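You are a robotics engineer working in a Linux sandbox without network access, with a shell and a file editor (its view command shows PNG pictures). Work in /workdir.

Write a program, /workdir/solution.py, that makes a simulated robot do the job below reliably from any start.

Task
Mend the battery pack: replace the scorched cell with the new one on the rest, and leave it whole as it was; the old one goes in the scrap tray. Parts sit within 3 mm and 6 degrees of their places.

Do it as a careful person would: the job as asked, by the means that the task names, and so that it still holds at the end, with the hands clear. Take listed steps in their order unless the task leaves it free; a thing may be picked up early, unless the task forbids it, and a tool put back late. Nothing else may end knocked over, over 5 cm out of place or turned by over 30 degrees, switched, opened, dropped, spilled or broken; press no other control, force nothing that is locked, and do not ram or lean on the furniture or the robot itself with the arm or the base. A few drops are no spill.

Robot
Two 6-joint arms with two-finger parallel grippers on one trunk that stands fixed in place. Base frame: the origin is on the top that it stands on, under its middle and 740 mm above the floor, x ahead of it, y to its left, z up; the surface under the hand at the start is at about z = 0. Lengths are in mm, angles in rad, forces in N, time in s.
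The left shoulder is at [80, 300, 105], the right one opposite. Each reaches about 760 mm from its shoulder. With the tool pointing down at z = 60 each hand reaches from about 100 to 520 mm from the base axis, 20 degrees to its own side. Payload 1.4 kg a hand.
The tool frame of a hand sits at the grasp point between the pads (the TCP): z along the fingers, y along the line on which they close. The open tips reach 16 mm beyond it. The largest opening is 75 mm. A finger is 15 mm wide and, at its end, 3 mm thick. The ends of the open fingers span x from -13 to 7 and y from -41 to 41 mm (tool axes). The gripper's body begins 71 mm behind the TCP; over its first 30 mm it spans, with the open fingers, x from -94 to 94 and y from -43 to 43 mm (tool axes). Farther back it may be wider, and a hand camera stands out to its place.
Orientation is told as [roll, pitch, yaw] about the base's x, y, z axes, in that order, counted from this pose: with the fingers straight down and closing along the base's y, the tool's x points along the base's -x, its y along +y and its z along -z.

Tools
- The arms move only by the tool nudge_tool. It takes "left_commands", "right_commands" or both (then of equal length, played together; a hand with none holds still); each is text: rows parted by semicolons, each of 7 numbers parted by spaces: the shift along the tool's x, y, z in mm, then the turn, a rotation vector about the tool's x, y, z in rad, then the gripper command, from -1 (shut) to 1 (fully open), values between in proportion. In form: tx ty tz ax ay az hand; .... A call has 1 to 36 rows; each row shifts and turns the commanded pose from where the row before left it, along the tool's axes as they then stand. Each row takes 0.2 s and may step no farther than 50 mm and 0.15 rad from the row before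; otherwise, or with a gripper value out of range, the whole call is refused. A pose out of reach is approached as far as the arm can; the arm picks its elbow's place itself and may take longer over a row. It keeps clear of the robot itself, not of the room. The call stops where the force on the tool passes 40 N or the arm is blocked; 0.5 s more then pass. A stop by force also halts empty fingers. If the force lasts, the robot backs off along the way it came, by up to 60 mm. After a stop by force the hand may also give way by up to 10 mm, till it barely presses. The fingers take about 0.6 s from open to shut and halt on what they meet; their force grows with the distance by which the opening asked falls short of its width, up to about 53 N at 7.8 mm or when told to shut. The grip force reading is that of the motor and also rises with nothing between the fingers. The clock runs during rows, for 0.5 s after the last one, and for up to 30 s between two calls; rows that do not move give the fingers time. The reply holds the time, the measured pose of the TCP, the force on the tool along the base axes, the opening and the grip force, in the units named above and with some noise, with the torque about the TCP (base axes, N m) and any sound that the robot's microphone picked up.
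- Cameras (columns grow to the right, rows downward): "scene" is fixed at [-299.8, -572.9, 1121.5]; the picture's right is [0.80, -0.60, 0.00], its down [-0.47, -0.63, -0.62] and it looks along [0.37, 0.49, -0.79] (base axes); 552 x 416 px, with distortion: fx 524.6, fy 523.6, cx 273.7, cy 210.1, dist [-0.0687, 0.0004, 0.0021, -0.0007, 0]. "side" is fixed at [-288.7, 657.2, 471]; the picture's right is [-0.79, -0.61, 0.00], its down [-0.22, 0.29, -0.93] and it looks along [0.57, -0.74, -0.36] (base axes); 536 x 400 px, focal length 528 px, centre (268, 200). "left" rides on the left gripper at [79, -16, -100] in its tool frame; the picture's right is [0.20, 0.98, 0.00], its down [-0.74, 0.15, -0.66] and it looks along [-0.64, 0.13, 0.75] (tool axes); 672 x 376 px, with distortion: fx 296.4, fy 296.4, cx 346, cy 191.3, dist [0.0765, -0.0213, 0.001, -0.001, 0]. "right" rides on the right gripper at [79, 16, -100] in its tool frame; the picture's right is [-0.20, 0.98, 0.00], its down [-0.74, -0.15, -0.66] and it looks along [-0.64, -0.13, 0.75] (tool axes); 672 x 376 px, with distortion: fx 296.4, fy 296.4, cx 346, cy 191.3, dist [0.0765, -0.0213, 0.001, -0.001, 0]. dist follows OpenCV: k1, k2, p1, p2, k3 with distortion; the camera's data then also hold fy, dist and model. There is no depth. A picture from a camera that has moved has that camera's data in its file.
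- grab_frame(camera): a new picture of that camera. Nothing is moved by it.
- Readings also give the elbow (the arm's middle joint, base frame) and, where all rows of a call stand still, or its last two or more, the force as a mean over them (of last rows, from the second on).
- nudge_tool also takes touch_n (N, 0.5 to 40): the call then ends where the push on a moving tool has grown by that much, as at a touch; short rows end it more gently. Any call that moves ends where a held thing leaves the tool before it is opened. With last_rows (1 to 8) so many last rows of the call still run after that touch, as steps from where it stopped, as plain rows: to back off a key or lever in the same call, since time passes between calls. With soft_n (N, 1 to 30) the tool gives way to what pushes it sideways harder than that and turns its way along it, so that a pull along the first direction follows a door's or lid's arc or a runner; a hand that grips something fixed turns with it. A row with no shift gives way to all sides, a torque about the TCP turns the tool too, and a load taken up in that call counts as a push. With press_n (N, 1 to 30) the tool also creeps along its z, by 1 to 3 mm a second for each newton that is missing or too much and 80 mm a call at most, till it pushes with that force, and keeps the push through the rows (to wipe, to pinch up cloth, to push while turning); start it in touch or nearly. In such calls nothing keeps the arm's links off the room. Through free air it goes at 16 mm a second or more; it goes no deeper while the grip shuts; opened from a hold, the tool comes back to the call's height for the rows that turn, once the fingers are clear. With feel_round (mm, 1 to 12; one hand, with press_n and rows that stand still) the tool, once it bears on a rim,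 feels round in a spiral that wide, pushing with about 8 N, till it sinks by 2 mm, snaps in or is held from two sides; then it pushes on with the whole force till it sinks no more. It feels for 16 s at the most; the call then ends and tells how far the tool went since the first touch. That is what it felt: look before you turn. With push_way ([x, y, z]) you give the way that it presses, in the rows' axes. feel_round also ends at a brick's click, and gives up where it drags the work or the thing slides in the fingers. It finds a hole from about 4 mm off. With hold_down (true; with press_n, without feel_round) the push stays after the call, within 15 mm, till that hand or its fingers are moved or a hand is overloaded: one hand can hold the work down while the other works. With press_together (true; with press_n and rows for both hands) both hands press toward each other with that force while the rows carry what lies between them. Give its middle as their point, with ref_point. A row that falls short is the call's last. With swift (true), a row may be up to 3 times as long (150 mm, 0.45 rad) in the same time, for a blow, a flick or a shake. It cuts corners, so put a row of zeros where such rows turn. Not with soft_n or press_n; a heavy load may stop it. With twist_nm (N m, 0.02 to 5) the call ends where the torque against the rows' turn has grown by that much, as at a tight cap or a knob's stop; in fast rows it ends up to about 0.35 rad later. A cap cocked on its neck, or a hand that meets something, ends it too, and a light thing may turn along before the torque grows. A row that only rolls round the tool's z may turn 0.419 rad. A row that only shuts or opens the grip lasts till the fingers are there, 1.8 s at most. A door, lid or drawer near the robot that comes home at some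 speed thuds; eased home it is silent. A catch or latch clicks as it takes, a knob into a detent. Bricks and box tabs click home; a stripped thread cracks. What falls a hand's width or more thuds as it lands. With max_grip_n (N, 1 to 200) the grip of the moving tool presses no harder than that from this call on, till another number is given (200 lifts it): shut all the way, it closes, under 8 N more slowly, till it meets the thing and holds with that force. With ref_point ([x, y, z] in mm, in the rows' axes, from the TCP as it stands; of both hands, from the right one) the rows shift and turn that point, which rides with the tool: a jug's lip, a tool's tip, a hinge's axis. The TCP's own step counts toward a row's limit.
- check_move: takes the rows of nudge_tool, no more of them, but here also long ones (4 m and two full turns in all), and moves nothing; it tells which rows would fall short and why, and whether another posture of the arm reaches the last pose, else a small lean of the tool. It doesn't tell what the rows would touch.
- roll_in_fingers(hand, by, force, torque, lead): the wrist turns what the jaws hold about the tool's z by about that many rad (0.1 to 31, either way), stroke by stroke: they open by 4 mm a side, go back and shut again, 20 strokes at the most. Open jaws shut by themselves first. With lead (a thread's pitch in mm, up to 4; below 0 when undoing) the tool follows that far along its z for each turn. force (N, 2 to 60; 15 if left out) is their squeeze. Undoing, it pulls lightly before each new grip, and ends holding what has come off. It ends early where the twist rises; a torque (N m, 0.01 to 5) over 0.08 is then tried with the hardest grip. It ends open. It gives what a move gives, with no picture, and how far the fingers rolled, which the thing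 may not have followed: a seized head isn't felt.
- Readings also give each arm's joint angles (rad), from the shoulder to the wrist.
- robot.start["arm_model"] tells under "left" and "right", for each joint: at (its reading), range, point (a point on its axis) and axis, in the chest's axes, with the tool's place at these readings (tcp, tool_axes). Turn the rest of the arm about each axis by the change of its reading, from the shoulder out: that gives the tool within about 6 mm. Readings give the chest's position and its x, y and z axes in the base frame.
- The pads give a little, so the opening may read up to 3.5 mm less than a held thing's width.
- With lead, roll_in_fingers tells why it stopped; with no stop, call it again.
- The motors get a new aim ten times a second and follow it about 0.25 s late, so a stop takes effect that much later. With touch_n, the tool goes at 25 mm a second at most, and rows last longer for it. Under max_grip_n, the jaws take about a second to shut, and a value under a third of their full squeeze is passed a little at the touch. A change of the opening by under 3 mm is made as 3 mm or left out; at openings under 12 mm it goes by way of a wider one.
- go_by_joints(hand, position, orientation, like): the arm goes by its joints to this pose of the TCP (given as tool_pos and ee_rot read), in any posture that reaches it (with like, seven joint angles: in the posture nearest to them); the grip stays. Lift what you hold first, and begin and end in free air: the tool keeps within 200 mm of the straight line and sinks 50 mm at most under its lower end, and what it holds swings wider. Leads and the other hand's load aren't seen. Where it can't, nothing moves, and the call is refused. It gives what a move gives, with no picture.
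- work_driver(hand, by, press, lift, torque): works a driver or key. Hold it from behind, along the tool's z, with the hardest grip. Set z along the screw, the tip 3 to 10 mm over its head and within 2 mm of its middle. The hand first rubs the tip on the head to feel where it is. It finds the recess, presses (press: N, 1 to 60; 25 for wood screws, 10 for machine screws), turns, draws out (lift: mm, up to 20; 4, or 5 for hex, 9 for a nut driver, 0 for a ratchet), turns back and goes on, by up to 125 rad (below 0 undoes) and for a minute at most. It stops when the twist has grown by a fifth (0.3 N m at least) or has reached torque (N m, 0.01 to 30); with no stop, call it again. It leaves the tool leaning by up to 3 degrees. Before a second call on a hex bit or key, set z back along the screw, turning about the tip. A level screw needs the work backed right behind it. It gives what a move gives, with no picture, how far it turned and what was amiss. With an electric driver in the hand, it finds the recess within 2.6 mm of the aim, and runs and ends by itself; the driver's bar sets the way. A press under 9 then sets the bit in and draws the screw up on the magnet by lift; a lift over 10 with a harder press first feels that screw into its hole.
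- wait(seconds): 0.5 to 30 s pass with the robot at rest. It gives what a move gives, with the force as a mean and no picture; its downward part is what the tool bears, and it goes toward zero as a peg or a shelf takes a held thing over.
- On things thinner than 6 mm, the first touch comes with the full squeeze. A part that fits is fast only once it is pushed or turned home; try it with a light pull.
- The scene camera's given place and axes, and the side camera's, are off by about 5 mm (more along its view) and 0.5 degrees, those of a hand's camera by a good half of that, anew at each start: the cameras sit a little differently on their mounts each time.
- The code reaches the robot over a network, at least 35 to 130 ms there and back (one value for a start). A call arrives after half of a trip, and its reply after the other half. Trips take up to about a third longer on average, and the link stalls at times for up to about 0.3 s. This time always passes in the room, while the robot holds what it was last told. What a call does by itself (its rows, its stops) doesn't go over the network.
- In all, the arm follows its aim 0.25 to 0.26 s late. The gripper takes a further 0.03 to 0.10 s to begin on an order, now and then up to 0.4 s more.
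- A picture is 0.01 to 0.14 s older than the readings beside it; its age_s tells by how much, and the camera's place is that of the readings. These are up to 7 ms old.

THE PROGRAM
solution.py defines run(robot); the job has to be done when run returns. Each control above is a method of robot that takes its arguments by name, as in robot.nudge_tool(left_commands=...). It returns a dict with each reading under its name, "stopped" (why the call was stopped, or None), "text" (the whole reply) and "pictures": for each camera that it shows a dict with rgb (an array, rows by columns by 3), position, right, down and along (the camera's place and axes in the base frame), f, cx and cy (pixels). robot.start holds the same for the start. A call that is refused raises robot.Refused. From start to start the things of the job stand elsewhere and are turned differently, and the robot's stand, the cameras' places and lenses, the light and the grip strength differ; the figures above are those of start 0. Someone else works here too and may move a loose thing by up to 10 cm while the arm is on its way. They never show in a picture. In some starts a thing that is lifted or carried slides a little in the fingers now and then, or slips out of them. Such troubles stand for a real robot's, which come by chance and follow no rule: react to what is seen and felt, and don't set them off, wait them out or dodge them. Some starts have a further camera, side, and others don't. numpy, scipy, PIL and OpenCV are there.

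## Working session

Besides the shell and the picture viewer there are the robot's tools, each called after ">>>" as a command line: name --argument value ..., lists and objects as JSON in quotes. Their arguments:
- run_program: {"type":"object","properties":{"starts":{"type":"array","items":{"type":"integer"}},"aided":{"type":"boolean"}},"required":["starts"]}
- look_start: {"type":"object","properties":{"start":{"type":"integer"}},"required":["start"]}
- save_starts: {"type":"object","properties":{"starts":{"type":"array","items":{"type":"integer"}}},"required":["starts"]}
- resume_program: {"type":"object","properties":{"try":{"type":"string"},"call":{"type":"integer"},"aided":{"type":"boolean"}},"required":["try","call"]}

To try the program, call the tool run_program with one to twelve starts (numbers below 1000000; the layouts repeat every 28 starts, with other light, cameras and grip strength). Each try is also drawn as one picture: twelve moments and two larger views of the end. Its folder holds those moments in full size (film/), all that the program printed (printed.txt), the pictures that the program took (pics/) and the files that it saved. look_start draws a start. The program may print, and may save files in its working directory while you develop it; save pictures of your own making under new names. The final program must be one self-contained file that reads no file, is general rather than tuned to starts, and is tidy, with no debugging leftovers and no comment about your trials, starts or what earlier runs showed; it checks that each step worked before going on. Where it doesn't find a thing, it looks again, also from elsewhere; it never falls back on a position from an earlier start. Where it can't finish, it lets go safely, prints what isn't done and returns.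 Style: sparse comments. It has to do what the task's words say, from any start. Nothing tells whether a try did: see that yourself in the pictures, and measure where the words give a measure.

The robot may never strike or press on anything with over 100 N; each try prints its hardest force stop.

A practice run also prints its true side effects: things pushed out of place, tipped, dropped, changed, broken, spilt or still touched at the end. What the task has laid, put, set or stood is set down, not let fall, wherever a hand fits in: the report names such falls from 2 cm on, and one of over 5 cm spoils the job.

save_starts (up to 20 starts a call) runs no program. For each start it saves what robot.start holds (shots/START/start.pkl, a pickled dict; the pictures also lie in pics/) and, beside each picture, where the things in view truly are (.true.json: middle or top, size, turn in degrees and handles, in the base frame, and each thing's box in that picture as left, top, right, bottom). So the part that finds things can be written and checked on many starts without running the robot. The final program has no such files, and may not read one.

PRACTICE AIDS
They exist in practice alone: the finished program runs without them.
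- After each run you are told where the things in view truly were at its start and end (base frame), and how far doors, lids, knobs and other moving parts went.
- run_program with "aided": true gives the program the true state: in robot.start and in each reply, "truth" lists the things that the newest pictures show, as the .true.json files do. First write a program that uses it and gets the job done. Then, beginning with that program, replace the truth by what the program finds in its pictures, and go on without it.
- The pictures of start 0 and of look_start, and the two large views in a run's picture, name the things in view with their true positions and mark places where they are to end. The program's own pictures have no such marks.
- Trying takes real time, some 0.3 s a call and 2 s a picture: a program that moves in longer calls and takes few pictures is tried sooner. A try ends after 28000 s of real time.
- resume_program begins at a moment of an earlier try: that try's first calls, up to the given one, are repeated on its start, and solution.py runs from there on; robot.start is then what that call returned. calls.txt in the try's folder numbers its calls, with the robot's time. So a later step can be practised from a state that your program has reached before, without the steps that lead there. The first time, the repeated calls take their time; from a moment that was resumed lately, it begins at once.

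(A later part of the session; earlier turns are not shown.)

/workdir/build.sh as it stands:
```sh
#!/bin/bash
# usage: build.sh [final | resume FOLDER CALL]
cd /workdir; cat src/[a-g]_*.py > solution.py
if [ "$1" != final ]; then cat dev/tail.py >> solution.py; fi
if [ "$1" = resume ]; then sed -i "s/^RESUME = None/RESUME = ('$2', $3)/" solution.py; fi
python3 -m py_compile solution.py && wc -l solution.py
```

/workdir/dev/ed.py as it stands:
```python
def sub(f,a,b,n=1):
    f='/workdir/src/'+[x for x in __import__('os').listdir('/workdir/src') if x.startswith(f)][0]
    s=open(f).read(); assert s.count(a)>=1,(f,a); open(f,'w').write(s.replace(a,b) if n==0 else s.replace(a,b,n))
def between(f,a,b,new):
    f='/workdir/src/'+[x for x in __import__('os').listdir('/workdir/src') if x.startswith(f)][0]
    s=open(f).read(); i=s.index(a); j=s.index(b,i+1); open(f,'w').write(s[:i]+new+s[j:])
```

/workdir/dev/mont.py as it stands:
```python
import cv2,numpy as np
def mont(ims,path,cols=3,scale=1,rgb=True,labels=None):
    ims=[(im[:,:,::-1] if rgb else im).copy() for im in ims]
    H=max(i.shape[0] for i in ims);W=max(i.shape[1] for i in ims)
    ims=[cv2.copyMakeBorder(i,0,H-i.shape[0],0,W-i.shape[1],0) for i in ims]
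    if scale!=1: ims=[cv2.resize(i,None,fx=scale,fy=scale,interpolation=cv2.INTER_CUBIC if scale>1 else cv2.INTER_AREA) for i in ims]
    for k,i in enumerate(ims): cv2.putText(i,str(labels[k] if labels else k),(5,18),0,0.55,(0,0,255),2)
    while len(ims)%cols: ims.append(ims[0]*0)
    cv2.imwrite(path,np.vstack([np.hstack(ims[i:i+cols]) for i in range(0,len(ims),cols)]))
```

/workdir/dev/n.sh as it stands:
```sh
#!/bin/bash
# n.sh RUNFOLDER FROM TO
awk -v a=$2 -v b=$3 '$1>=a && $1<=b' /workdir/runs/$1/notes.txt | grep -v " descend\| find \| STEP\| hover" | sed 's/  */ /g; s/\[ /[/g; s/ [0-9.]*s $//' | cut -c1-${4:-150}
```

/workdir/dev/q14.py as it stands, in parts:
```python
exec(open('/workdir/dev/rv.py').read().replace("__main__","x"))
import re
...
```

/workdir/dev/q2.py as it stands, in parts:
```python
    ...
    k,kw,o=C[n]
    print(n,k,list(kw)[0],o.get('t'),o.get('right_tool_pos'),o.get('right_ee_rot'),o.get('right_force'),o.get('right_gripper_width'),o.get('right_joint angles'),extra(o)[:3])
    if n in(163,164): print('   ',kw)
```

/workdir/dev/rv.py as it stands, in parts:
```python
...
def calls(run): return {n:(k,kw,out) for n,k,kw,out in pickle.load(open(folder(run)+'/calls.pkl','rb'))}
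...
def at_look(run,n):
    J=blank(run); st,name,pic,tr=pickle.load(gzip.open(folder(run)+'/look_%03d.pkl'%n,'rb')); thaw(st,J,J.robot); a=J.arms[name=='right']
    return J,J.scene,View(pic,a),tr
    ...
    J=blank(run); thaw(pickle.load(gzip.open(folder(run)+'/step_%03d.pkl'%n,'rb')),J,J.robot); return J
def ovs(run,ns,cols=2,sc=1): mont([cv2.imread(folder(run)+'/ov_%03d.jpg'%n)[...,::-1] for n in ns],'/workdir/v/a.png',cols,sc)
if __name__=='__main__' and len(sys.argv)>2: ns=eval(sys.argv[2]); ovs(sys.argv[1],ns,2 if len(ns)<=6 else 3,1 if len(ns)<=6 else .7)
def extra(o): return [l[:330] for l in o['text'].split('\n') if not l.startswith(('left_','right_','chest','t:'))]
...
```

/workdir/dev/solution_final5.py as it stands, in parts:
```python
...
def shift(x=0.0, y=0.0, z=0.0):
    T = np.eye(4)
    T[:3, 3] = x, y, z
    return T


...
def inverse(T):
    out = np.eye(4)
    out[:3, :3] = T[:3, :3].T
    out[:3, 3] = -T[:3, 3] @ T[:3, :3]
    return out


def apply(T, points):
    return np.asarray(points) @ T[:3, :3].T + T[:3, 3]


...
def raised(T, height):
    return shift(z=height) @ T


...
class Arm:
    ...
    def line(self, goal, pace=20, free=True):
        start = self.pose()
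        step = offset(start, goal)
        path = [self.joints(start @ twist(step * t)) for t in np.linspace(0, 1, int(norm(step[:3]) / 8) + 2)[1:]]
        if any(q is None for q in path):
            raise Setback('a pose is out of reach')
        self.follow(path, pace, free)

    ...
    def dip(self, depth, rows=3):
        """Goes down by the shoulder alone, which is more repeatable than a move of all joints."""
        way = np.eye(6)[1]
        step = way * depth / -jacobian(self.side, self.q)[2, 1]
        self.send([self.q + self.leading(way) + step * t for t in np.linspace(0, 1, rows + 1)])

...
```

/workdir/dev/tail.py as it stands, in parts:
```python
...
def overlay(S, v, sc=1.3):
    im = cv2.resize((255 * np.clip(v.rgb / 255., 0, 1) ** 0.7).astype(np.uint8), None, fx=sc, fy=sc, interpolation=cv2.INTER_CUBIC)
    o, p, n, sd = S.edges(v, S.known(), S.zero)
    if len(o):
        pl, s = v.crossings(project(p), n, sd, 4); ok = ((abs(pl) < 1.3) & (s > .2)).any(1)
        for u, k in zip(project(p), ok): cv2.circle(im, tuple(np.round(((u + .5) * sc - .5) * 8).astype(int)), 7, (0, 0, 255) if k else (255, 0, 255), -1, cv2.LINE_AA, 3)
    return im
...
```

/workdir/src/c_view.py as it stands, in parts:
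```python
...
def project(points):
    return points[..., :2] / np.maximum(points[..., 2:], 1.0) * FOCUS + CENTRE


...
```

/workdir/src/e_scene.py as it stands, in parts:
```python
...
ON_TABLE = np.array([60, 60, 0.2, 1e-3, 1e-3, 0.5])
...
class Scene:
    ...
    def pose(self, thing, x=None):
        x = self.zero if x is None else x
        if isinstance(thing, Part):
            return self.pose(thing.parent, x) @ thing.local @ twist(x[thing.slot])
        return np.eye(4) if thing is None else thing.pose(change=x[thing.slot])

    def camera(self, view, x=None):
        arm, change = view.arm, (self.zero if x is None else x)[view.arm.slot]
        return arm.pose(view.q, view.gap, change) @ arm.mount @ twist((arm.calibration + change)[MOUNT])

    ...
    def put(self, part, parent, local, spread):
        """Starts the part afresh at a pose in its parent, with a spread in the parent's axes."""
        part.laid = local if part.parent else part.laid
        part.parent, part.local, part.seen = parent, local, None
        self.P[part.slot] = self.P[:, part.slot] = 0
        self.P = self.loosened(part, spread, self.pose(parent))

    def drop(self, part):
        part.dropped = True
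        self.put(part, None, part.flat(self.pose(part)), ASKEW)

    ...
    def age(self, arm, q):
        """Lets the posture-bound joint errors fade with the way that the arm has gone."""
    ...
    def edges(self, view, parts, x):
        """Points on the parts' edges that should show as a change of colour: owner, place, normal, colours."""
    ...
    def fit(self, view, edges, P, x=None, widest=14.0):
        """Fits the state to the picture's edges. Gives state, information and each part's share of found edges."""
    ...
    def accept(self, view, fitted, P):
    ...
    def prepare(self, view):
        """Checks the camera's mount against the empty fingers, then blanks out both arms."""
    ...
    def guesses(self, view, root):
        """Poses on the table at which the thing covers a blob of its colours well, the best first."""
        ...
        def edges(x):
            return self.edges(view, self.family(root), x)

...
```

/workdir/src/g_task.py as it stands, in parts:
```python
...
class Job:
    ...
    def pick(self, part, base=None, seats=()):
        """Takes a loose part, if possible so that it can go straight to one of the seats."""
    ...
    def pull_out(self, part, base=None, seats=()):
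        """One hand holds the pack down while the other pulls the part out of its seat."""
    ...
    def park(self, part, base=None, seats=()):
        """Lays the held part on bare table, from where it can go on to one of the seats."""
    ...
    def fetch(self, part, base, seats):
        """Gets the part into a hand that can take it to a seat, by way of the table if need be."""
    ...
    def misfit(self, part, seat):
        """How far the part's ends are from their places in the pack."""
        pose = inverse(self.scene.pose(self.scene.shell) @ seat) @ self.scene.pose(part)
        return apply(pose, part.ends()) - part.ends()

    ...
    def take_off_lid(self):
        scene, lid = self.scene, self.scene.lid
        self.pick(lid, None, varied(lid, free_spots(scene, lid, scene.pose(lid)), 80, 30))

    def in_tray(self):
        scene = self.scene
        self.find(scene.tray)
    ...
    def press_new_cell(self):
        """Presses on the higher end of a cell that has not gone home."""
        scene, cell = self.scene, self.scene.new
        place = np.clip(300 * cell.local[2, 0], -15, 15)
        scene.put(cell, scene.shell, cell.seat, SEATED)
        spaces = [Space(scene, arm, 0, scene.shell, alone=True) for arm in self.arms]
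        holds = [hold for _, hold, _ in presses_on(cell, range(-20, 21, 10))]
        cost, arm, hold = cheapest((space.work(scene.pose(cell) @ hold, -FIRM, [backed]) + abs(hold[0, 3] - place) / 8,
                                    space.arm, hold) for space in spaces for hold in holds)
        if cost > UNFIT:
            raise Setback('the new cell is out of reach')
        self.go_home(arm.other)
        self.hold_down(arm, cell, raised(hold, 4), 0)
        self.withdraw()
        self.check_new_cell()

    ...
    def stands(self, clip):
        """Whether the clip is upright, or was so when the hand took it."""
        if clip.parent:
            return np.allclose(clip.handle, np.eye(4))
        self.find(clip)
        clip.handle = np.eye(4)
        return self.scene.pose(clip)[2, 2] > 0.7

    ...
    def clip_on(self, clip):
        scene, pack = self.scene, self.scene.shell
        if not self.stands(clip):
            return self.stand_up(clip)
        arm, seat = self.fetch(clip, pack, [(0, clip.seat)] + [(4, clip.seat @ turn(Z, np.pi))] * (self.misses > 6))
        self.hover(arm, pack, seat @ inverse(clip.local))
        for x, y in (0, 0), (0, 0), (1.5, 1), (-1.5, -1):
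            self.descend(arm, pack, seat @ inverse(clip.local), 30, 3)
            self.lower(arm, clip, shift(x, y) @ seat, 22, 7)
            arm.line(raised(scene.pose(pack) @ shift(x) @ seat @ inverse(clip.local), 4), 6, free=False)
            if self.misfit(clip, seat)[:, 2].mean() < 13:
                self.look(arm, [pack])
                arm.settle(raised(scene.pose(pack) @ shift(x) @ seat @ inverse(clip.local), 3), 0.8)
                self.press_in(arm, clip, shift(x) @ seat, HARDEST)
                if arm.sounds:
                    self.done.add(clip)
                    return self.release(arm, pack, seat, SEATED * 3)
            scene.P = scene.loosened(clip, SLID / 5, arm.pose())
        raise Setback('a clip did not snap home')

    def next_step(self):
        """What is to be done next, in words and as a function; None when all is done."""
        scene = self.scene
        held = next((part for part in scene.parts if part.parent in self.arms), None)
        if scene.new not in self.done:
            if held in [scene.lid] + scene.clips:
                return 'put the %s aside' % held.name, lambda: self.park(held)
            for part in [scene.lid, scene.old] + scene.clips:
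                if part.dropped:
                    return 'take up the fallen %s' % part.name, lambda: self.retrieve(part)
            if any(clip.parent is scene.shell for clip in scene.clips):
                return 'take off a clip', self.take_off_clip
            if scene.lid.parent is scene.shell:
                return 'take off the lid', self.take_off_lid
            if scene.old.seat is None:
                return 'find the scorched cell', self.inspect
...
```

```bash
cd /workdir; cat src/c_view.py; cat > /tmp/t2.py <<'E'
exec(open('/workdir/dev/rv.py').read().replace("__main__","x"))
run='063_start5025'
ims=[]
pal=np.array([(120,170,120),(30,30,30),(255,255,255),(255,220,0),(0,200,200),(255,0,0),(140,80,20),(200,0,200)],np.uint8)
for n in (274,277,293,312):
    J,S,v,tr=at_look(run,n)
    S.age(v.arm,v.q); S.prepare(v)
    c=[c for c in S.clips if c.parent is None][0]
    u=project(apply(inverse(S.camera(v)),S.pose(c)[:3,3])).astype(int)
    T=[T for T in S.guesses(v,c) if abs(T[2,0])>.9][0]
    S.put(c,None,T,ON_TABLE); f=S.fit(v,lambda x:S.edges(v,[c],x),S.P,widest=9); S.accept(v,f,S.P)
    o=overlay(S,v,5)
    crop=lambda im,s=1: im[max(0,(u[1]-45))*s:(u[1]+45)*s,(u[0]-55)*s:(u[0]+55)*s]
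    ims+=[crop(o,5),cv2.resize(crop(pal[v.colours]),None,fx=5,fy=5,interpolation=0)]
mont(ims,'/workdir/v/a.png',4,.8)
E
python3 /tmp/t2.py
```

```text
# ---------------------------------------------------------------- pictures

TABLE, DARK, YELLOW, WHITE, TEAL, RED, BROWN, HIDDEN = range(8)
PALETTE = np.array([[90, 125, 90], [55, 52, 58], [205, 160, 60], [200, 195, 190],
                    [50, 160, 115], [170, 50, 50], [100, 65, 50]], np.float32)
SHADING = np.array([0.17, 0.17, 0.4, 0.1, 0.4, 0.4, 0.3])
WIDTH, HEIGHT, FOCUS, SUN_BLUR = 672, 376, 296.4, 25
CENTRE = np.array([335.5, 187.5])
# Outlines of the fingers and the gripper's body in the right camera, shut and fully open, from the centre.
HAND_OUTLINES = [
    ([(-5, -40), (-1, -39), (12, -3), (75, 81), (85, 109), (85, 190), (-10, 190), (-10, 157), (-10, 57), (-8, -16)],
     [(79, -57), (86, -55), (112, -20), (233, 70), (251, 97), (200, 190), (120, 190), (120, 157), (97, 57), (80, -31)]),
    ([(-3, -40), (-7, -39), (-20, -1), (-75, 89), (-100, 190), (5, 190), (5, 135), (0, -16)],
     [(-81, -25), (-87, -24), (-105, 14), (-185, 99), (-230, 190), (-60, 190), (-62, 135), (-73, -1)]),
    ([(-95, 135), (-20, 128), (20, 124), (135, 113), (160, 190), (-100, 190)],
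     [(-225, 155), (-20, 130), (20, 126), (150, 120), (160, 190), (-230, 190)])]


def project(points):
    return points[..., :2] / np.maximum(points[..., 2:], 1.0) * FOCUS + CENTRE


def rays(pixels):
    return np.concatenate([(pixels - CENTRE) / FOCUS, np.ones_like(pixels[..., :1])], -1)


def tones(rgb):
    """Two hues, no stronger than the palette's, and, with less weight, the brightness."""
    r, g, b = np.moveaxis(np.log(rgb + 6), -1, 0)
    return np.stack([np.clip(g - r, -1.25, 1.2), np.minimum(g - b, 1.05), 0.3 * np.log(rgb.mean(-1) + 6)], -1)


def contrast(first, second):
    """The mix of red, green and blue that tells two colours apart best, however they are shaded."""
    shades = PALETTE[[first, second]] * SHADING[[first, second], None]
    return np.linalg.solve(shades.T @ shades + 20 ** 2 * np.eye(3), PALETTE[second] - PALETTE[first])


TONES = tones(PALETTE)
CONTRASTS = np.array([[contrast(a, b) for b in range(HIDDEN)] for a in range(HIDDEN)])


class View:
    """A hand camera's picture, undistorted, evened out by the table's colour and sorted into colours."""

    def __init__(self, picture, arm):
        self.arm, self.q, self.gap, self.width = arm, arm.q, arm.gap, arm.width
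        lens = np.array([[picture['f'], 0, picture['cx'] - 0.5],
                         [0, picture.get('fy', picture['f']), picture['cy'] - 0.5], [0, 0, 1]])
        pinhole = np.array([[FOCUS, 0, CENTRE[0]], [0, FOCUS, CENTRE[1]], [0, 0, 1]])
        maps = cv2.initUndistortRectifyMap(lens, np.array(picture.get('dist', [0] * 5), float), None, pinhole,
                                           (WIDTH, HEIGHT), cv2.CV_32FC1)
        raw = np.asarray(picture['rgb'], np.float32)
        rgb = cv2.GaussianBlur(cv2.remap(raw, *maps, cv2.INTER_LINEAR), (0, 0), 0.7)
        self.border = cv2.remap(np.ones(raw.shape[:2], np.float32), *maps, cv2.INTER_LINEAR) < 0.99
        r, g, b = np.moveaxis(rgb, -1, 0)
        tint = (g + 6) / np.sqrt((r + 6) * (b + 6))
        green = (tint > 1.16) & (tint < 1.55) & (g > np.maximum(0.95 * r, b)) & (g > 30)
        if green.mean() > 0.025:
            arm.gain = PALETTE[TABLE] / np.median(rgb[green], 0)
        # Where red and green are both clipped, only the blue tells yellow from white.
        glare, blue = np.clip((np.array([np.minimum(r, g) - 233, b - 180]) / 20)[..., None], 0, 1)
        rgb *= arm.gain
        hue = blue * PALETTE[WHITE] + (1 - blue) * PALETTE[YELLOW]
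        rgb += glare * (hue * rgb[..., 1:2] / hue[..., 1:2] - rgb)
        light = np.dstack([green * np.log(rgb[..., 1] / PALETTE[TABLE, 1] + 0.01), green])
        light = cv2.GaussianBlur(light.astype(np.float32), (0, 0), SUN_BLUR)
        self.rgb = rgb / np.exp(light[..., :1] / (light[..., 1:] + 0.01)).clip(1)
        smooth = tones(cv2.GaussianBlur(self.rgb, (0, 0), 0.8))
        self.colours = np.argmin([norm(smooth - tone) for tone in TONES], 0).astype(np.uint8)
        self.colours[(self.colours == TABLE) & (smooth[..., 0] < 0.17)] = WHITE
        shadow = np.uint8((self.rgb[..., 1] < 80) & (smooth[..., 0] > 0.2))
        self.shadow = cv2.dilate(cv2.erode(shadow, np.ones((3, 3), np.uint8)), np.ones((7, 7), np.uint8))

    def hide(self, spheres, slip):
        """Blanks out the own hand, displaced by `slip` pixels, and spheres given in the camera's axes."""
        mask = self.border.astype(np.uint8)
        for shut, wide in HAND_OUTLINES:
            outline = np.add(shut, np.subtract(wide, shut) * self.width / 75) * [-self.arm.side, 1]
            cv2.fillPoly(mask, [np.int32(np.round(outline + CENTRE + slip))], 1)
        mask = cv2.dilate(mask, np.ones((7, 7), np.uint8))
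        for *centre, radius in spheres:
            if centre[2] > radius and norm(centre[:2]) < 2.5 * centre[2]:
                stretch = (norm(centre) / centre[2]) ** 0.5
                cv2.circle(mask, project(np.array(centre)).astype(int).tolist(),
                           int(FOCUS * (radius + 2) / centre[2] * stretch), 1, -1)
        self.colours[mask > 0] = HIDDEN

    def colour_at(self, pixels):
        u, v = np.moveaxis(np.round(pixels), -1, 0)
        inside = (u >= 2) & (u < WIDTH - 2) & (v >= 2) & (v < HEIGHT - 2)
        return np.where(inside, self.colours[(v * inside).astype(int), (u * inside).astype(int)], HIDDEN)

    def greenness(self, pixels):
        """The share of the pixels that is in view, and how much more green than red it is, times that share."""
        u, v = np.round(pixels[self.colour_at(pixels) != HIDDEN]).astype(int).T
        return np.array([len(u), tones(self.rgb[v, u])[:, 0].sum()]) / len(pixels)

    def in_shadow(self, pixels):
        return cv2.remap(self.shadow, pixels[None].astype(np.float32), None, cv2.INTER_NEAREST)[0] > 0

    def crossings(self, pixels, normals, sides, reach):
        """Along each normal, the best places where the expected two colours meet, and how well they do."""
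        steps = np.arange(-2 * reach - 6, 2 * reach + 7) / 2
        lines = (pixels[:, None] + steps[:, None] * normals[:, None]).astype(np.float32)
        rgb = cv2.remap(self.rgb, lines, None, cv2.INTER_LINEAR, borderMode=cv2.BORDER_REPLICATE)
        slope = np.einsum('nsk,nk->ns', rgb[:, 7:-3] - rgb[:, 3:-7], CONTRASTS[sides[:, 0], sides[:, 1]]).clip(0)
        before, here, after = slope[:, :-2], slope[:, 1:-1], slope[:, 2:]
        tone, (first, second) = tones(rgb), TONES[sides.T][:, :, None]
        apart = second - first
        low, high = tone[:, 1:-11], tone[:, 11:-1]
        change = np.sum((high - low) * apart, -1) / norm(apart) ** 2
        misfit = np.maximum(norm(low - first), norm(high - second)) / norm(apart)
        score = np.clip(4 * change - 1, 0, 1) * np.clip(3 - 3 * misfit, 0, 1) * ((here >= before) & (here > after))
        score *= (self.colour_at(lines[:, 6:-6]) != HIDDEN) * here / ndimage.maximum_filter1d(here + 1e-6, 9, 1)
        places = steps[6:-6] + 0.25 * (before - after) / np.minimum(before - 2 * here + after, -1e-6)
        best = np.argsort(-score, 1)[:, :4]
        return np.take_along_axis(places, best, 1), np.take_along_axis(score, best, 1)
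```

View /workdir/v/a.png

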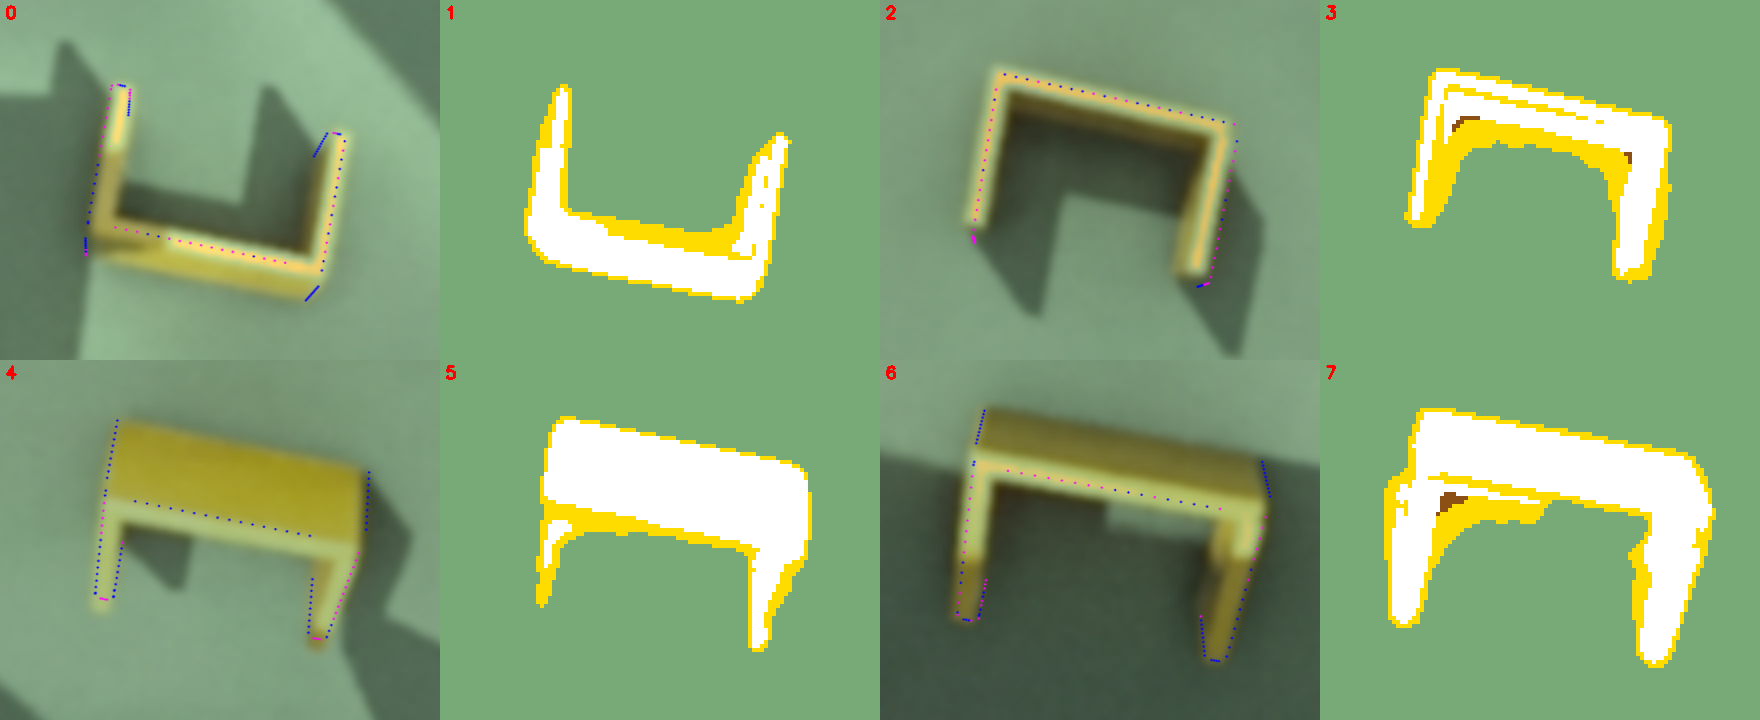

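```bash
cd /workdir; for f in $(grep -l "new cell is not home" runs/0[3-6]*/notes.txt); do echo "== $f"; grep -A4 "check_new_cell" $f | grep "misfit\|MISS" | sed 's/  */ /g' | cut -c1-90; done 2>/dev/null | head -70; echo; grep -c check_new_cell runs/0[3-6]*/notes.txt | awk -F: '$2>0' | wc -l
```

```text
== runs/032_start3/notes.txt
226 459.7 look r pack MISS [-0.5 0.6 0.2] [0.1 0.1 0. ] scra 0.94 0.8s cel(-14,5,-41|-2)
252 510.5 look r pack MISS [ 0.7 -0.7 0. ] [-0.1 -0.1 -0. ] clip 0.96 0.5s cel(-68,-19,-5|
== runs/032_start6/notes.txt
193 389.0 misfit [-0.2 0.6 5.7 -0.6 0.6 -1.3]
205 412.9 misfit [-0.6 0.2 0.6 -0.6 0.2 -0.1]
== runs/036_start17/notes.txt
189 438.7 misfit [ 1. -0. -0.2 -0.1 0.2 12. ]
200 456.3 misfit [-0.6 -0. -0.6 -0.6 -0.1 0.4]
== runs/037_start20/notes.txt
192 461.3 misfit [ 1.2 -0.1 -0.5 0.1 0.2 11.4]
203 478.2 misfit [-0.5 0. -0.8 -0.5 -0. -0.1]
== runs/056_start3029/notes.txt
190 401.6 misfit [ 1.7 0.1 -0.6 0.7 0. 11. ]
203 419.5 misfit [-0.7 -0. -0.6 -0.7 -0. -0.6]
== runs/056_start3031/notes.txt
188 398.2 misfit [ 1.9 0.1 -0.5 0.8 -0.2 11.4]
198 413.5 misfit [-0.4 -0.1 0.2 -0.4 -0. 0.7]
== runs/063_start4009/notes.txt
262 561.4 misfit [-1.7 0.2 11.4 -2.7 -0.2 -0.3]
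275 585.5 misfit [-1.5 0.2 11.2 -2.7 0.1 -1.1]
286 601.2 misfit [-1.3 0.1 10.4 -2.2 -0.2 -0.4]
300 623.0 misfit [-0.2 0.2 10.9 -1.4 0.2 -1.5]
326 676.5 misfit [ 0.1 0. -1. 0.1 0. -1.2]

83
```

```bash
cd /workdir; cp -r src dev/src_bak10; python3 - <<'E'
exec(open('/workdir/dev/ed.py').read())
sub('g','''        """Presses on the higher end of a cell that has not gone home."""
        scene, cell = self.scene, self.scene.new
''','''        """Presses on the higher end of a cell that has not gone home; if that does not help, takes it out again."""
        scene, cell = self.scene, self.scene.new
        if self.misses % 3 == 0:
            return self.pull_out(cell, scene.shell, [(0, cell.seat)])
''')
sub('g','''        scene, lid = self.scene, self.scene.lid
        arm, seat = self.fetch(lid, scene.shell, [(0, lid.seat)])
''','''        scene, lid = self.scene, self.scene.lid
        if lid.dropped:
            self.pick(lid, scene.shell, [(0, lid.seat)])
        arm, seat = self.fetch(lid, scene.shell, [(0, lid.seat)])
''')
sub('g','''        scene, pack = self.scene, self.scene.shell
        if not self.stands(clip):
''','''        scene, pack = self.scene, self.scene.shell
        if self.misses > 2 and clip.parent and self.done.isdisjoint(scene.clips):
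            self.done.remove(scene.lid)
            return scene.drop(scene.lid)
        if not self.stands(clip):
''')
sub('g','''            arm.line(raised(scene.pose(pack) @ shift(x) @ seat @ inverse(clip.local), 4), 6, free=False)
''','''            arm.dip(4, 2)
            # A leg that has landed on the lid would drag it askew if it were pushed on.
            if self.misfit(clip, seat)[:, 2].mean() < 18.5:
                arm.line(raised(scene.pose(pack) @ shift(x) @ seat @ inverse(clip.local), 4), 6, free=False)
''')
sub('g','''        if scene.new not in self.done:
            if held in [scene.lid] + scene.clips:
                return 'put the %s aside' % held.name, lambda: self.park(held)
''','''        if held is scene.lid and scene.new not in self.done or held in scene.clips and scene.lid not in self.done:
            return 'put the %s aside' % held.name, lambda: self.park(held)
        if scene.new not in self.done:
''')
E
./build.sh resume 063_start5054 315; ls runs/063_start5054/step_*
```

```text
2134 solution.py
runs/063_start5054/step_022.pkl
runs/063_start5054/step_060.pkl
runs/063_start5054/step_069.pkl
runs/063_start5054/step_095.pkl
runs/063_start5054/step_103.pkl
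runs/063_start5054/step_110.pkl
runs/063_start5054/step_117.pkl
runs/063_start5054/step_119.pkl
runs/063_start5054/step_142.pkl
runs/063_start5054/step_165.pkl
runs/063_start5054/step_206.pkl
runs/063_start5054/step_228.pkl
runs/063_start5054/step_260.pkl
runs/063_start5054/step_288.pkl
runs/063_start5054/step_315.pkl
runs/063_start5054/step_342.pkl
runs/063_start5054/step_369.pkl
runs/063_start5054/step_396.pkl
runs/063_start5054/step_423.pkl
runs/063_start5054/step_450.pkl
runs/063_start5054/step_477.pkl
runs/063_start5054/step_504.pkl
```

>>> resume_program --try "063_start5054" --call 315 --aided true

```text
start 5054: the program ran to its end; ended at 907 s after 115 calls; force stops 0; side effects: none; picture: runs/064_start5054/film.png
truly, at the start (base frame, mm): battery shell middle [280.0, -103.0, 8.0], turned -13.0 degrees; cell middle [150.0, 136.0, 9.0], turned 162.0 degrees; battery lid middle [278.0, -110.0, 15.0], turned -13.0 degrees; lid clip middle [177.0, -86.0, 15.0], turned -13.0 degrees; lid clip middle [380.0, -133.0, 15.0], turned -13.0 degrees; scrap tray top [473.0, -271.0, 4.0], turned -24.0 degrees; scrap tray middle [473.0, -271.0, 14.0], turned -24.0 degrees; leaflet middle [454.0, 53.0, 133.0], turned -42.0 degrees; rest middle [78.0, 92.0, 7.0], turned -45.0 degrees
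truly, at the end (base frame, mm): battery shell middle [277.0, -103.0, 8.0], turned -13.0 degrees; cell middle [310.0, -117.0, 12.0], turned -13.0 degrees; battery lid middle [276.0, -109.0, 15.0], turned -13.0 degrees; lid clip middle [174.0, -86.0, 15.0], turned -13.0 degrees; lid clip middle [377.0, -132.0, 15.0], turned -13.0 degrees; scorched cell middle [479.0, -272.0, 13.0], turned 66.0 degrees; scrap tray top [473.0, -271.0, 4.0], turned -24.0 degrees
The pack is mended.
```

```bash
cd /workdir; dev/n.sh 064_start5054 315 440 150 | grep -v "settle\|grip" | head -70; ./build.sh resume 063_start4009 286
```

```text
315 0.0 park clip
315 0.0 lay_down right . T(315,-330,13|113,t0)
317 712.0 look r clip OK [-0. 0. -0.] [0. 0. -0.] clip 0.67 0.2s cli(11,3,-2|-1)
319 716.1 release right . T(315,-331,13|113,t0) .
322 719.7 look r clip OK [2.2 0.7 -0.1] [0.1 -0.1 0.7] clip 0.98 0.2s cli(10,3,-0|-0)
322 719.7 pick lid pack .
324 724.2 look r lid OK [-1.6 0.8 9.9] [18.8 -0.1 -0.1] lid 0.83; clip 1.00 0.3s lid(8,2,0|0)
325 728.4 close_on left lid T(4,-0,15|-0,t8) 56
327 733.5 look l lid OK [1.2 2.1 0.9] [0.1 0.3 -0.1] pack+conn 0.81; scra 0.90; lid 1.00; clip 0.96 0.2s lid(8,3,0|0)
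329 736.0 look l lid OK [-0.2 -0.3 -0.1] [-0. 0.1 -0.1] pack+conn 0.84; lid 1.00; clip 0.97 0.3s lid(8,3,0|0)
335 744.9 look l pack OK [-0.8 -1.3 -0.8] [-0.2 0.1 0.2] lid 0.93; pack+conn+cell+new 0.87 0.2s lid(9,4,2|1) cel(-18,66,0|-0)
336 747.2 lower left lid T(0,0,16|0,t0) 8 10
342 754.3 press_in left lid T(0,-2,16|0,t0) 8
344 757.3 push l -8 [231.9 -88. 32. ] F [1. -1. 10.] other z 447.1 [-1. 2. 3.]
345 758.6 push l -3 [231.8 -88. 32.4] F [-0. -2. 5.] other z 447.1 [-0. 2. 1.]
346 758.6 look l lid OK [-0.2 -0.1 -0.1] [0.2 0.1 -0.1] lid 0.89; conn 0.57 0.2s lid(9,3,0|1)
346 758.6 misfit [-0.1 0.9 2.9 -0.1 -0.7 2.1]
346 758.6 release left pack T(0,0,16|0,t0) .
349 763.8 pick clip pack .
350 768.9 close_on right clip T(2,-0,9|-0,t0) 62.9
352 774.3 look r clip OK [-0.4 0. 0.1] [0. 0.1 0.2] scra 1.00; scor 0.58; clip 0.97 0.2s cli(10,4,0|0)
354 776.8 look r clip OK [-0.1 -0.6 -0.3] [-0.1 0. 0.3] clip 0.93 0.2s cli(10,4,-0|0)
360 785.8 look r pack OK [-0.2 1.2 0. ] [0.2 0. -0.1] clip 0.90; lid 1.00; scra 0.91 0.2s lid(9,3,1|0) cli(10,4,-1|0)
362 787.7 look r pack OK [0.5 -0.2 -0. ] [0. -0. 0.] clip 0.88; lid 1.00; scra 0.92 0.2s lid(9,4,1|0) cli(10,4,-1|1)
362 787.7 lower right clip T(-104,0,15|0,t0) 22 7
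370 797.2 misfit [0.7 1.8 13.2 0.7 1.7 13.3]
371 798.8 misfit [0.5 0. 4.7 0.5 -0. 4.7]
372 798.8 look r pack OK [0.1 -0. -0.1] [-0. 0. 0.] clip 0.90; lid 1.00; scra 0.81 0.2s lid(9,4,1|1) cli(9,3,-1|1)
372 798.8 press_in right clip T(-104,0,15|0,t0) 35
374 801.8 push r -12 [274.2 -186.1 23.7] F [1. -0. 14.] other z 449.5 [1. -0. -1.]
375 803.0 ! nudge_tool None snap 
375 803.0 push r -21 [273.6 -186.9 21.5] F [1. 1. 22.] other z 449.5 [1. 1. -2.]
376 804.3 push r -3 [274.3 -186.6 23.1] F [-2. 0. 8.] other z 449.5 [-0. 1. -0.]
376 804.3 release right pack T(-104,0,15|0,t0) .
379 809.2 pick clip pack .
380 815.3 close_on left clip T(3,-0,9|-0,t8) 62.9
382 821.0 look l clip OK [-0.1 2.4 0.3] [0.3 -0.1 -0.1] lid 1.00; clip 0.99 0.3s cli(5,3,-0|1)
384 823.7 look l clip OK [0.5 0.2 -0.3] [-0. -0.1 -0. ] clip 0.92 0.2s cli(5,3,-0|1)
391 840.4 look l pack OK [-1.1 1.6 0.6] [0.2 0.2 0.1] clip 0.90; lid+clip 0.99 0.2s lid(9,4,1|1) cli(8,4,-0|1)
393 842.3 look l pack OK [0.2 0.5 -0. ] [0.1 -0.1 -0.1] clip 0.94; lid+clip 1.00 0.2s lid(9,4,1|1) cli(8,3,-0|0)
393 842.3 lower left clip T(104,0,15|0,t0) 22 7
402 853.0 misfit [1.8 -0.5 14.4 1.8 -0.4 14.9]
403 854.6 misfit [2.2 -0.2 3.5 2.2 -0.2 3.8]
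404 854.6 look l pack OK [-0.4 -0.2 0.4] [-0. 0.1 0. ] clip 0.97; lid 0.70 0.2s lid(9,4,1|-0) cli(8,3,-0|1)
405 855.8 press_in left clip T(104,0,15|0,t0) 35
407 858.4 push l -12 [191.8 8.1 22.5] F [1. -2. 12.] other z 447.8 [0. 1. 3.]
408 859.5 ! nudge_tool None snap 
408 859.5 push l -21 [191.8 8. 20.5] F [-0. -0. 19.] other z 447.8 [0. 0. 1.]
409 860.9 push l -3 [191.9 7.7 21.5] F [-1. 1. 6.] other z 447.8 [-0. 1. 1.]
409 860.9 release left pack T(104,0,15|0,t0) .
412 865.8 pick pack . .
413 870.7 close_on right pack T(-4,0,30|180,t8) 56
415 877.3 look r pack OK [1.1 0.9 0.2] [0.1 0.1 -0. ] conn+lid+clip 0.92 0.2s lid(8,5,1|1)
417 879.8 look r pack OK [0.4 -0.5 -0.1] [-0. -0.1 -0. ] pack+conn+lid+clip 0.94 0.2s lid(9,5,1|1)
420 885.8 lay_down right . T(288,-104,0|-12,t0)
422 892.0 look r pack OK [0.5 -0.3 -0.6] [0.1 -0.2 -0.2] pack+conn+lid+clip 0.84; scra 1.00 0.2s lid(11,5,1|-0)
424 896.0 release right . T(287,-105,0|-12,t0) .
427 899.9 look r pack OK [-0.3 -0.1 0.7] [0.1 -0.1 -0.1] pack+conn+lid+clip 0.93 0.3s lid(10,4,1|1)
427 899.9 check_tray
429 903.0 look r scrap tray OK [-2. 0.5 -0.3] [0.1 0.2 -0. ] scra 0.96; scor 0.80
2134 solution.py
```

>>> resume_program --try "063_start4009" --call 286 --aided true

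```text
start 4009: the program ran to its end; ended at 1014 s after 244 calls; force stops 0; side effects: none; picture: runs/065_start4009/film.png
truly, at the start (base frame, mm): battery shell middle [377.0, 227.0, 8.0], turned -178.0 degrees; cell middle [561.0, 416.0, 9.0], turned -73.0 degrees; battery lid middle [377.0, 233.0, 15.0], turned -178.0 degrees; lid clip middle [481.0, 236.0, 15.0], turned -178.0 degrees; lid clip middle [273.0, 230.0, 15.0], turned -178.0 degrees; scrap tray top [218.0, 37.0, 4.0], turned -98.0 degrees; rest middle [516.0, 346.0, 7.0], turned -135.0 degrees; leaflet middle [509.0, 11.0, 133.0], turned -133.0 degrees; scrap tray middle [218.0, 37.0, 14.0], turned -98.0 degrees; red keycap middle [633.0, 600.0, 12.0], turned -135.0 degrees
truly, at the end (base frame, mm): battery shell middle [378.0, 225.0, 8.0], turned -178.0 degrees; cell middle [343.0, 231.0, 13.0], turned -178.0 degrees; battery lid middle [378.0, 231.0, 15.0], turned -178.0 degrees; lid clip middle [481.0, 234.0, 15.0], turned -179.0 degrees; lid clip middle [274.0, 228.0, 15.0], turned -178.0 degrees; scorched cell middle [217.0, 32.0, 13.0], turned -129.0 degrees; scrap tray top [218.0, 37.0, 4.0], turned -98.0 degrees
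Could not put in the new cell this time: the right hand was held up.
Could not put in the new cell this time: the new cell has to be reached another way.
Could not put on the lid this time: the left hand lost its load.
Could not put on the lid this time: the left hand lost its load.
Could not put on the lid this time: the lid did not go on.
Could not put on the lid this time: the pack has to be reached another way.
The pack is mended.
```

```bash
cd /workdir; dev/n.sh 065_start4009 286 480 165 | grep -v "settle True\|withdraw\|recover" | head -130
```

```text
286 0.0 pull_out new cell pack .
286 0.0 hold_down left cell T(-7,-4,23|-71,t29) 0
288 604.9 look l pack OK [-1.6 0.5 -0.2] [0.1 0. 0.2] pack+conn+cell+cell+new 0.84 0.3s cel(-16,2,1|0)
290 607.8 look l pack OK [-0.2 -0.4 -0.6] [0.1 -0. -0. ] pack+conn+cell+cell+new 0.88 0.2s cel(-16,2,0|-0)
292 611.8 push l -35 [300.5 218. 28.2] F [1. -1. 29.] other z 429.6 [1. 1. 1.]
292 611.8 close_on right new cell T(4,-0,12|-0,t8) 30.8
294 617.0 look r pack OK [0.3 1.4 -0.7] [0.1 0.2 0.1] pack+conn+cell+cell+new 0.74; scra 0.65; lid 1.00 0.3s cel(-16,2,0|-0)
296 619.7 look r pack OK [-0.4 0. -0.1] [-0. 0.1 -0.1] pack+conn+cell+cell+new 0.80; lid 1.00 0.2s cel(-16,2,0|-0)
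303 628.6 grip r 0 16.8
304 629.8 push r 8 [312.3 137.8 33. ] F [-0. -2. -4.] other z 28.1 [0. 1. 32.]
305 631.0 push r 12 [319.8 153.1 57.1] F [1. 2. -2.] other z 28.1 [1. -0. 32.]
309 636.2 look l pack OK [0.3 0.2 0.5] [-0.2 0.1 0.1] pack+conn+cell+cell 0.71; new 0.96 0.3s cel(-17,3,0|0)
309 636.2 park new cell pack .
310 640.5 lay_down right . T(335,-230,9|-113,t0)
311 650.3 ! nudge_tool stopped in row 29 (right hand): the arm was blocked (forearm on something outside); the commanded pose is now the measured one None 
311 650.3 SETBACK the right hand was held up
313 651.9 park new cell pack .
313 651.9 lay_down right . T(275,-50,9|-120,t0)
315 658.6 look r new cell OK [-0.3 -0.1 0.1] [0. -0. 0.1] new 0.80; scra 0.79; scor 0.73; lid 0.75 0.3s new(-15,0,1|0)
317 663.0 release right . T(273,-47,9|-120,t0) .
318 664.6 grip r 31 30.6
320 666.6 look r new cell OK [-2.1 -4.6 -0.2] [0.3 0.1 0.3] pack 0.67; scra 0.72; scor 0.62; new 0.95; lid 0.80 0.3s new(-13,0,-0|1)
320 666.6 pick new cell pack .
320 666.6 close_on right new cell T(5,-0,12|-0,t16) 39.8
322 669.0 look r new cell OK [-0.3 -0.2 -0.3] [0. -0.1 0.2] pack+cell 0.90; scra 0.76; scor 0.66; new 0.97; lid 0.88 0.3s new(-13,0,-0|1)
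322 669.0 SETBACK the new cell has to be reached another way
322 669.0 pick new cell pack .
323 674.6 close_on left new cell T(-0,-8,12|-90,t32) 75
325 678.7 look l new cell OK [-2. -0.3 1. ] [-0. 0.2 0.2] pack+cell 0.63; scra 0.95; new 0.81; clip 0.97; clip 0.90 0.3s new(-13,0,-0|1)
327 681.4 look l new cell OK [-0.5 0.3 0.5] [0. -0. 0.] scra 1.00; new 0.97; clip 0.85; clip 0.84 0.4s new(-13,0,0|1)
331 687.6 grip l 0 63.9
332 689.6 park new cell pack .
332 689.6 lay_down left . T(395,350,9|-74,t0)
334 697.6 look l new cell OK [-1. 0.7 1.1] [0. 0.4 -0.3] new 0.70 0.2s new(-17,4,2|1)
337 702.8 release left . T(394,351,9|-74,t0) .
338 704.4 grip l 75 75.0
340 706.5 look l new cell OK [-0. 3. 0.3] [0.1 -0. -0.2] new 1.00 0.2s new(-14,4,-0|-0)
340 706.5 pick new cell pack .
340 706.5 close_on left new cell T(-5,0,12|180,t16) 39.8
342 711.3 look l new cell OK [1.6 -5.3 0.2] [-0.1 0. -0. ] pack+conn+cell+cell+cell 0.63; scra 1.00; scor 0.98; new 0.95; clip 0.83 0.3s new(-17,2,0|-0)
344 713.9 look l new cell OK [-0. 0.3 0.6] [0. 0.2 0.2] scra 0.78; scor 0.90; new 0.75; clip 0.66 0.3s new(-17,2,0|-0)
347 718.9 grip l 0 16.8
350 724.1 look l pack OK [-0.2 0.6 -0.6] [0.1 0. -0. ] pack+conn+cell 0.81; scra 0.82; scor 0.88; clip 0.93 0.6s new(-17,0,0|0) cel(-14,0,0|0)
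352 726.5 look l pack OK [-0.2 0.5 -0.2] [0.1 0.1 -0. ] new 0.67; pack+conn+cell 0.61; scra 0.89; scor 0.85; clip 0.84 0.3s new(-16,1,0|0) cel(-14,0,0|0)
352 726.5 lower left new cell T(-34,0,12|180,t0) 12 7
358 734.3 press_in left new cell T(-34,0,12|180,t0) 30
360 737.4 push l -10 [310.7 144. 28.8] F [1. 0. 10.] other z 433.1 [0. -1. 2.]
361 738.6 push l -18 [308.5 144.9 25.4] F [2. -2. 13.] other z 433.1 [0. 0. 1.]
362 739.8 push l -24 [307.1 145.9 22.3] F [2. -1. 17.] other z 433.0 [1. -0. 1.]
363 741.0 push l -30 [305.3 146.5 19.4] F [1. -2. 22.] other z 433.0 [-0. 0. 1.]
364 742.4 push l -3 [309.9 143.9 23.3] F [1. -0. 8.] other z 433.0 [1. -0. 1.]
364 742.4 release left pack T(-34,0,12|180,t0) .
366 745.4 grip l 31 30.6
367 747.5 check_new_cell
370 758.0 look r pack OK [-1. 1.4 1. ] [0.2 -0. -0.1] pack+conn+cell+cell+cell+new 0.83; scra 0.84 0.3s cel(-14,-0,0|0)
370 758.0 misfit [-0.8 0.1 1.2 -0.8 -0. -0.7]
370 758.0 pick lid pack .
371 764.0 close_on left lid T(0,0,15|180,t8) 56
373 769.7 look l lid OK [-0.4 1.2 -0.1] [0.2 0.1 0.1] lid 0.98 0.3s lid(-18,2,0|0)
375 772.2 look l lid OK [-0. 0.5 0. ] [0.1 0. -0.1] lid 0.98 0.2s lid(-18,2,0|0)
379 778.0 grip l 0 33.1
380 780.4 ! nudge_tool stopped in row 7 (left hand): the held thing left the tool; the commanded pose is now the measured one None 
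380 780.4 SETBACK the left hand lost its load
382 782.0 pick lid pack .
384 783.8 look l lid OK [1.1 -0. 3.2] [0.7 1. 0.2] pack 0.92; lid 1.00 0.2s lid(-20,-0,4|1)
384 783.8 close_on left lid T(2,0,16|180,t16) 56
386 786.0 look l lid OK [1.3 0.1 -1.9] [0.2 -0.4 0.1] lid 1.00 0.2s lid(-19,1,2|1)
388 788.6 look l lid OK [-0.8 -0.2 -0.3] [0.3 0.1 -0.2] lid 0.99 0.2s lid(-19,0,2|1)
391 793.4 grip l 0 33.4
392 795.2 ! nudge_tool stopped in row 7 (left hand): the held thing left the tool; the commanded pose is now the measured one None 
392 795.2 SETBACK the left hand lost its load
394 796.9 pick lid pack .
396 798.8 look l lid OK [0.4 -1.7 6.4] [1. 2.2 0.1] pack 0.90; lid 1.00 0.3s lid(-20,-3,7|0)
396 798.8 close_on left lid T(-4,0,15|180,t8) 56
398 800.9 look l lid OK [2.3 0.1 -3.4] [-0.6 -1.5 -0.2] lid 0.98 0.2s lid(-19,-1,3|0)
400 803.6 look l lid OK [1.7 0.4 -2.1] [-0.6 -0.7 0. ] lid 0.98 0.2s lid(-19,1,1|0)
403 808.4 grip l 0 33.1
406 814.5 look l pack OK [-0. -0.8 0. ] [-0. 0.1 -0.2] lid 0.88; pack+cell+cell+new 0.90 0.3s lid(-17,2,1|-0) cel(-16,3,0|-0)
407 817.0 lower left lid T(0,-1,16|0,t0) 8 10
412 823.5 press_in left lid T(0,2,16|0,t0) 8
414 826.5 push l -8 [311.6 170.2 38.2] F [1. -0. 11.] other z 426.4 [1. 0. 0.]
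415 828.0 push l -3 [312.4 170.1 38.9] F [1. -0. 5.] other z 426.4 [-0. -0. -0.]
416 828.0 look l lid OK [0.7 0.1 -0.8] [0.1 -0.3 -0. ] lid 0.90 0.2s lid(-19,3,-1|0)
416 828.0 misfit [-0. -0.5 7.6 -0. -1.4 8.9]
416 828.0 SETBACK the lid did not go on
420 833.2 look l pack OK [0.2 2.6 -0. ] [0. -0. 0.6] lid 0.93; pack+conn+cell+new 0.75 0.2s lid(-19,2,-1|0) cel(-17,3,0|0)
420 833.2 SETBACK the pack has to be reached another way
422 835.7 look l pack OK [0.6 -1.1 0. ] [0. -0. -0.1] lid 0.93; pack+cell+new 0.94 0.2s lid(-17,3,-0|1) cel(-16,3,0|0)
423 838.1 lower left lid T(1,-0,16|0,t0) 8 10
426 842.6 press_in left lid T(0,2,16|0,t0) 8
428 845.4 push l -8 [307.9 170.7 29.8] F [2. -1. 5.] other z 426.4 [-0. 1. 0.]
429 846.8 push l -3 [308.6 170.8 30.2] F [0. 0. 2.] other z 426.4 [0. 1. 0.]
430 846.8 look l lid OK [-0. 0. -0.] [-0.1 0. -0.1] lid 0.90; conn 0.80 0.2s lid(-19,3,-0|0)
430 846.8 misfit [0.1 1.7 -1.5 0.1 0.2 -0.3]
430 846.8 release left pack T(0,0,16|0,t0) .
432 850.3 grip l 47 47.1
433 852.3 pick clip pack .
434 859.4 close_on right clip T(-3,0,9|180,t8) 62.9
436 865.1 look r clip OK [-0.7 0.2 0.4] [0. -0. 0.4] scra 0.95; scor 0.82; clip 0.85 0.2s cli(-14,-0,-0|0)
438 867.6 look r clip OK [0.2 0.3 -0. ] [0.1 -0.1 0.1] scra 0.90; scor 0.67; clip 0.82 0.2s cli(-14,-1,-0|0)
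440 871.5 grip r 0 39.8
443 876.8 look r pack OK [-2.4 -1.4 -1.7] [0.2 0.3 -0.6] clip 0.91; conn+lid 0.73; scor 0.84 0.3s lid(-16,3,1|-0) cli(-15,2,-1|0)
445 878.8 look r pack OK [-0.5 0.5 -0.6] [0.1 0. 0.1] clip 0.88; conn+lid 0.75; scra 0.73; scor 0.83 0.2s lid(-16,2,1|0) cli(-15,2,-1|0)
445 878.8 lower right clip T(-104,0,15|0,t0) 22 7
455 891.2 misfit [-1.2 0.1 16.2 -1.2 0.2 15.9]
456 892.8 misfit [-0.1 -1.3 1.5 -0.1 -1.3 1.3]
457 892.8 look r pack OK [1.5 -1.1 0.7] [-0.2 -0.3 0. ] clip 0.57; conn+lid 0.55 0.3s lid(-16,1,0|0) cli(-15,0,-0|-0)
462 898.4 settle False [-0. -0.7 -1.2] [-0.6 0.8 0.2]
462 898.4 press_in right clip T(-104,0,15|0,t0) 35
464 901.2 push r -12 [310.1 66. 21.2] F [-2. -2. 11.] other z 420.9 [0. -1. 3.]
465 902.6 ! nudge_tool None snap 
465 902.6 push r -21 [309.6 65.9 18.6] F [0. -0. 19.] other z 420.9 [-1. -1. 2.]
466 904.0 push r -3 [310.4 66.2 21.2] F [-2. -3. 4.] other z 420.9 [0. -1. 1.]
466 904.0 release right pack T(-104,0,15|0,t0) .
468 907.1 grip r 54 53.8
469 909.1 pick clip pack .
470 916.4 close_on left clip T(-5,0,9|180,t24) 62.9
472 922.8 look l clip OK [3.9 3. 3.4] [0.5 -0.8 0.1] clip 0.93 0.2s cli(-14,-1,-0|1)
474 924.6 look l clip OK [-0.1 -0.6 0.2] [-0. 0. -0.2] clip 0.84 0.2s cli(-14,-1,-0|1)
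476 927.2 look l clip OK [0.6 0.1 -0.1] [-0. -0.1 0. ] clip 0.93 0.2s cli(-14,-1,-0|1)
```

```bash
cd /workdir; cat dev/map.py; cat > /tmp/t3.py <<'E'
exec(open('/workdir/dev/rv.py').read().replace("__main__","x"))
run='065_start4009'
C=calls(run)
for n in (309,310,311,312):
    k,kw,o=C[n]; print(n,k,o['right_tool_pos'],o['right_ee_rot'],o['right_elbow'],o['right_force'],o['right_joint angles'],extra(o)[:2])
E
python3 /tmp/t3.py; ls runs/065_start4009/film runs/065_start4009/pics | head -40; ls shots | head -100 | tr '\n' ' '
```

```text
exec(open('/workdir/dev/rv.py').read().replace("__main__","x"))
def draw(S,spots=()):
    im=np.zeros(MAP.shape[:2]+(3,),np.uint8); im[S.bare]=(70,120,70); im[S.from_tall<0]=(250,250,250); im[S.distances(S.known())<=0]=(200,50,50)
    im=cv2.resize(im[::-1,::-1],None,fx=3,fy=3,interpolation=0); px=lambda p:(int((750-p[1])/5*3),int((950-p[0])/5*3))
    for c in COLUMNS: cv2.circle(im,px(c),int(c[2]/5*3),(0,0,255),1)
    for T in spots: a,b=apply(T,S.shell.ends()); cv2.line(im,px(a),px(b),(255,255,0),1)
    cv2.imwrite('/workdir/v/a.png',im[120:,90:-90,::-1])
def able(S,part):
    c,*r=plan_pull(S,part)
    if c>UNFIT: return 'NONE'
    a,g,l,(held,h,o)=r; seat=part.local[0,3]; place=apply(held.local@h,[0,0,12])[0]; s=np.sign(seat-place); lev=(148+s*seat)/(148+s*place)
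    p=35*a.pushing(a.joints(S.pose(part)@g),35)[1]; hh=35*a.other.pushing(a.other.joints(S.pose(held)@h),-35)[1]
    return '%s p%.0f h%.0f/%.2f=%.0f%s(%.1f)'%(a.name[0],p,hh,lev,min(p-2,(hh+3)/lev),'g' if o else 'p',c)
runs/065_start4009/film:
00_0s.png
01_39s.png
02_104s.png
03_144s.png
04_181s.png
05_230s.png
06_325s.png
07_406s.png
08_511s.png
09_669s.png
10_824s.png
11_1014s.png

runs/065_start4009/pics:
323_left.json
323_left.png
325_left.json
325_left.png
327_left.json
327_left.png
331_right.json
331_right.png
333_right.json
333_right.png
347_left.json
347_left.png
353_right.json
353_right.png
358_right.json
358_right.png
361_right.json
361_right.png
364_left.json
364_left.png
366_left.json
366_left.png
373_left.json
373_left.png
380_left.json
0 1 10 11 12 13 14 15 16 17 18 19 2 20 21 22 23 24 25 26 27 3 4 5 5000 5001 5002 5003 5004 5005 5006 5007 5008 5009 5010 5011 5012 5013 5014 5015 5016 5017 5018 5019 5020 5021 5022 5023 5024 5025 5026 5027 5028 5029 5030 5031 5032 5033 5034 5035 5036 5037 5038 5039 5040 5041 5042 5043 5044 5045 5046 5047 5048 5049 5050 5051 5052 5053 5054 5055 5056 5057 5058 5059 6 7 8 9 Traceback (most recent call last):
  File "/tmp/t3.py", line 5, in <module>
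    k,kw,o=C[n]; print(n,k,o['right_tool_pos'],o['right_ee_rot'],o['right_elbow'],o['right_force'],o['right_joint angles'],extra(o)[:2])
                           ~^^^^^^^^^^^^^^^^^^
KeyError: 'right_tool_pos'
```

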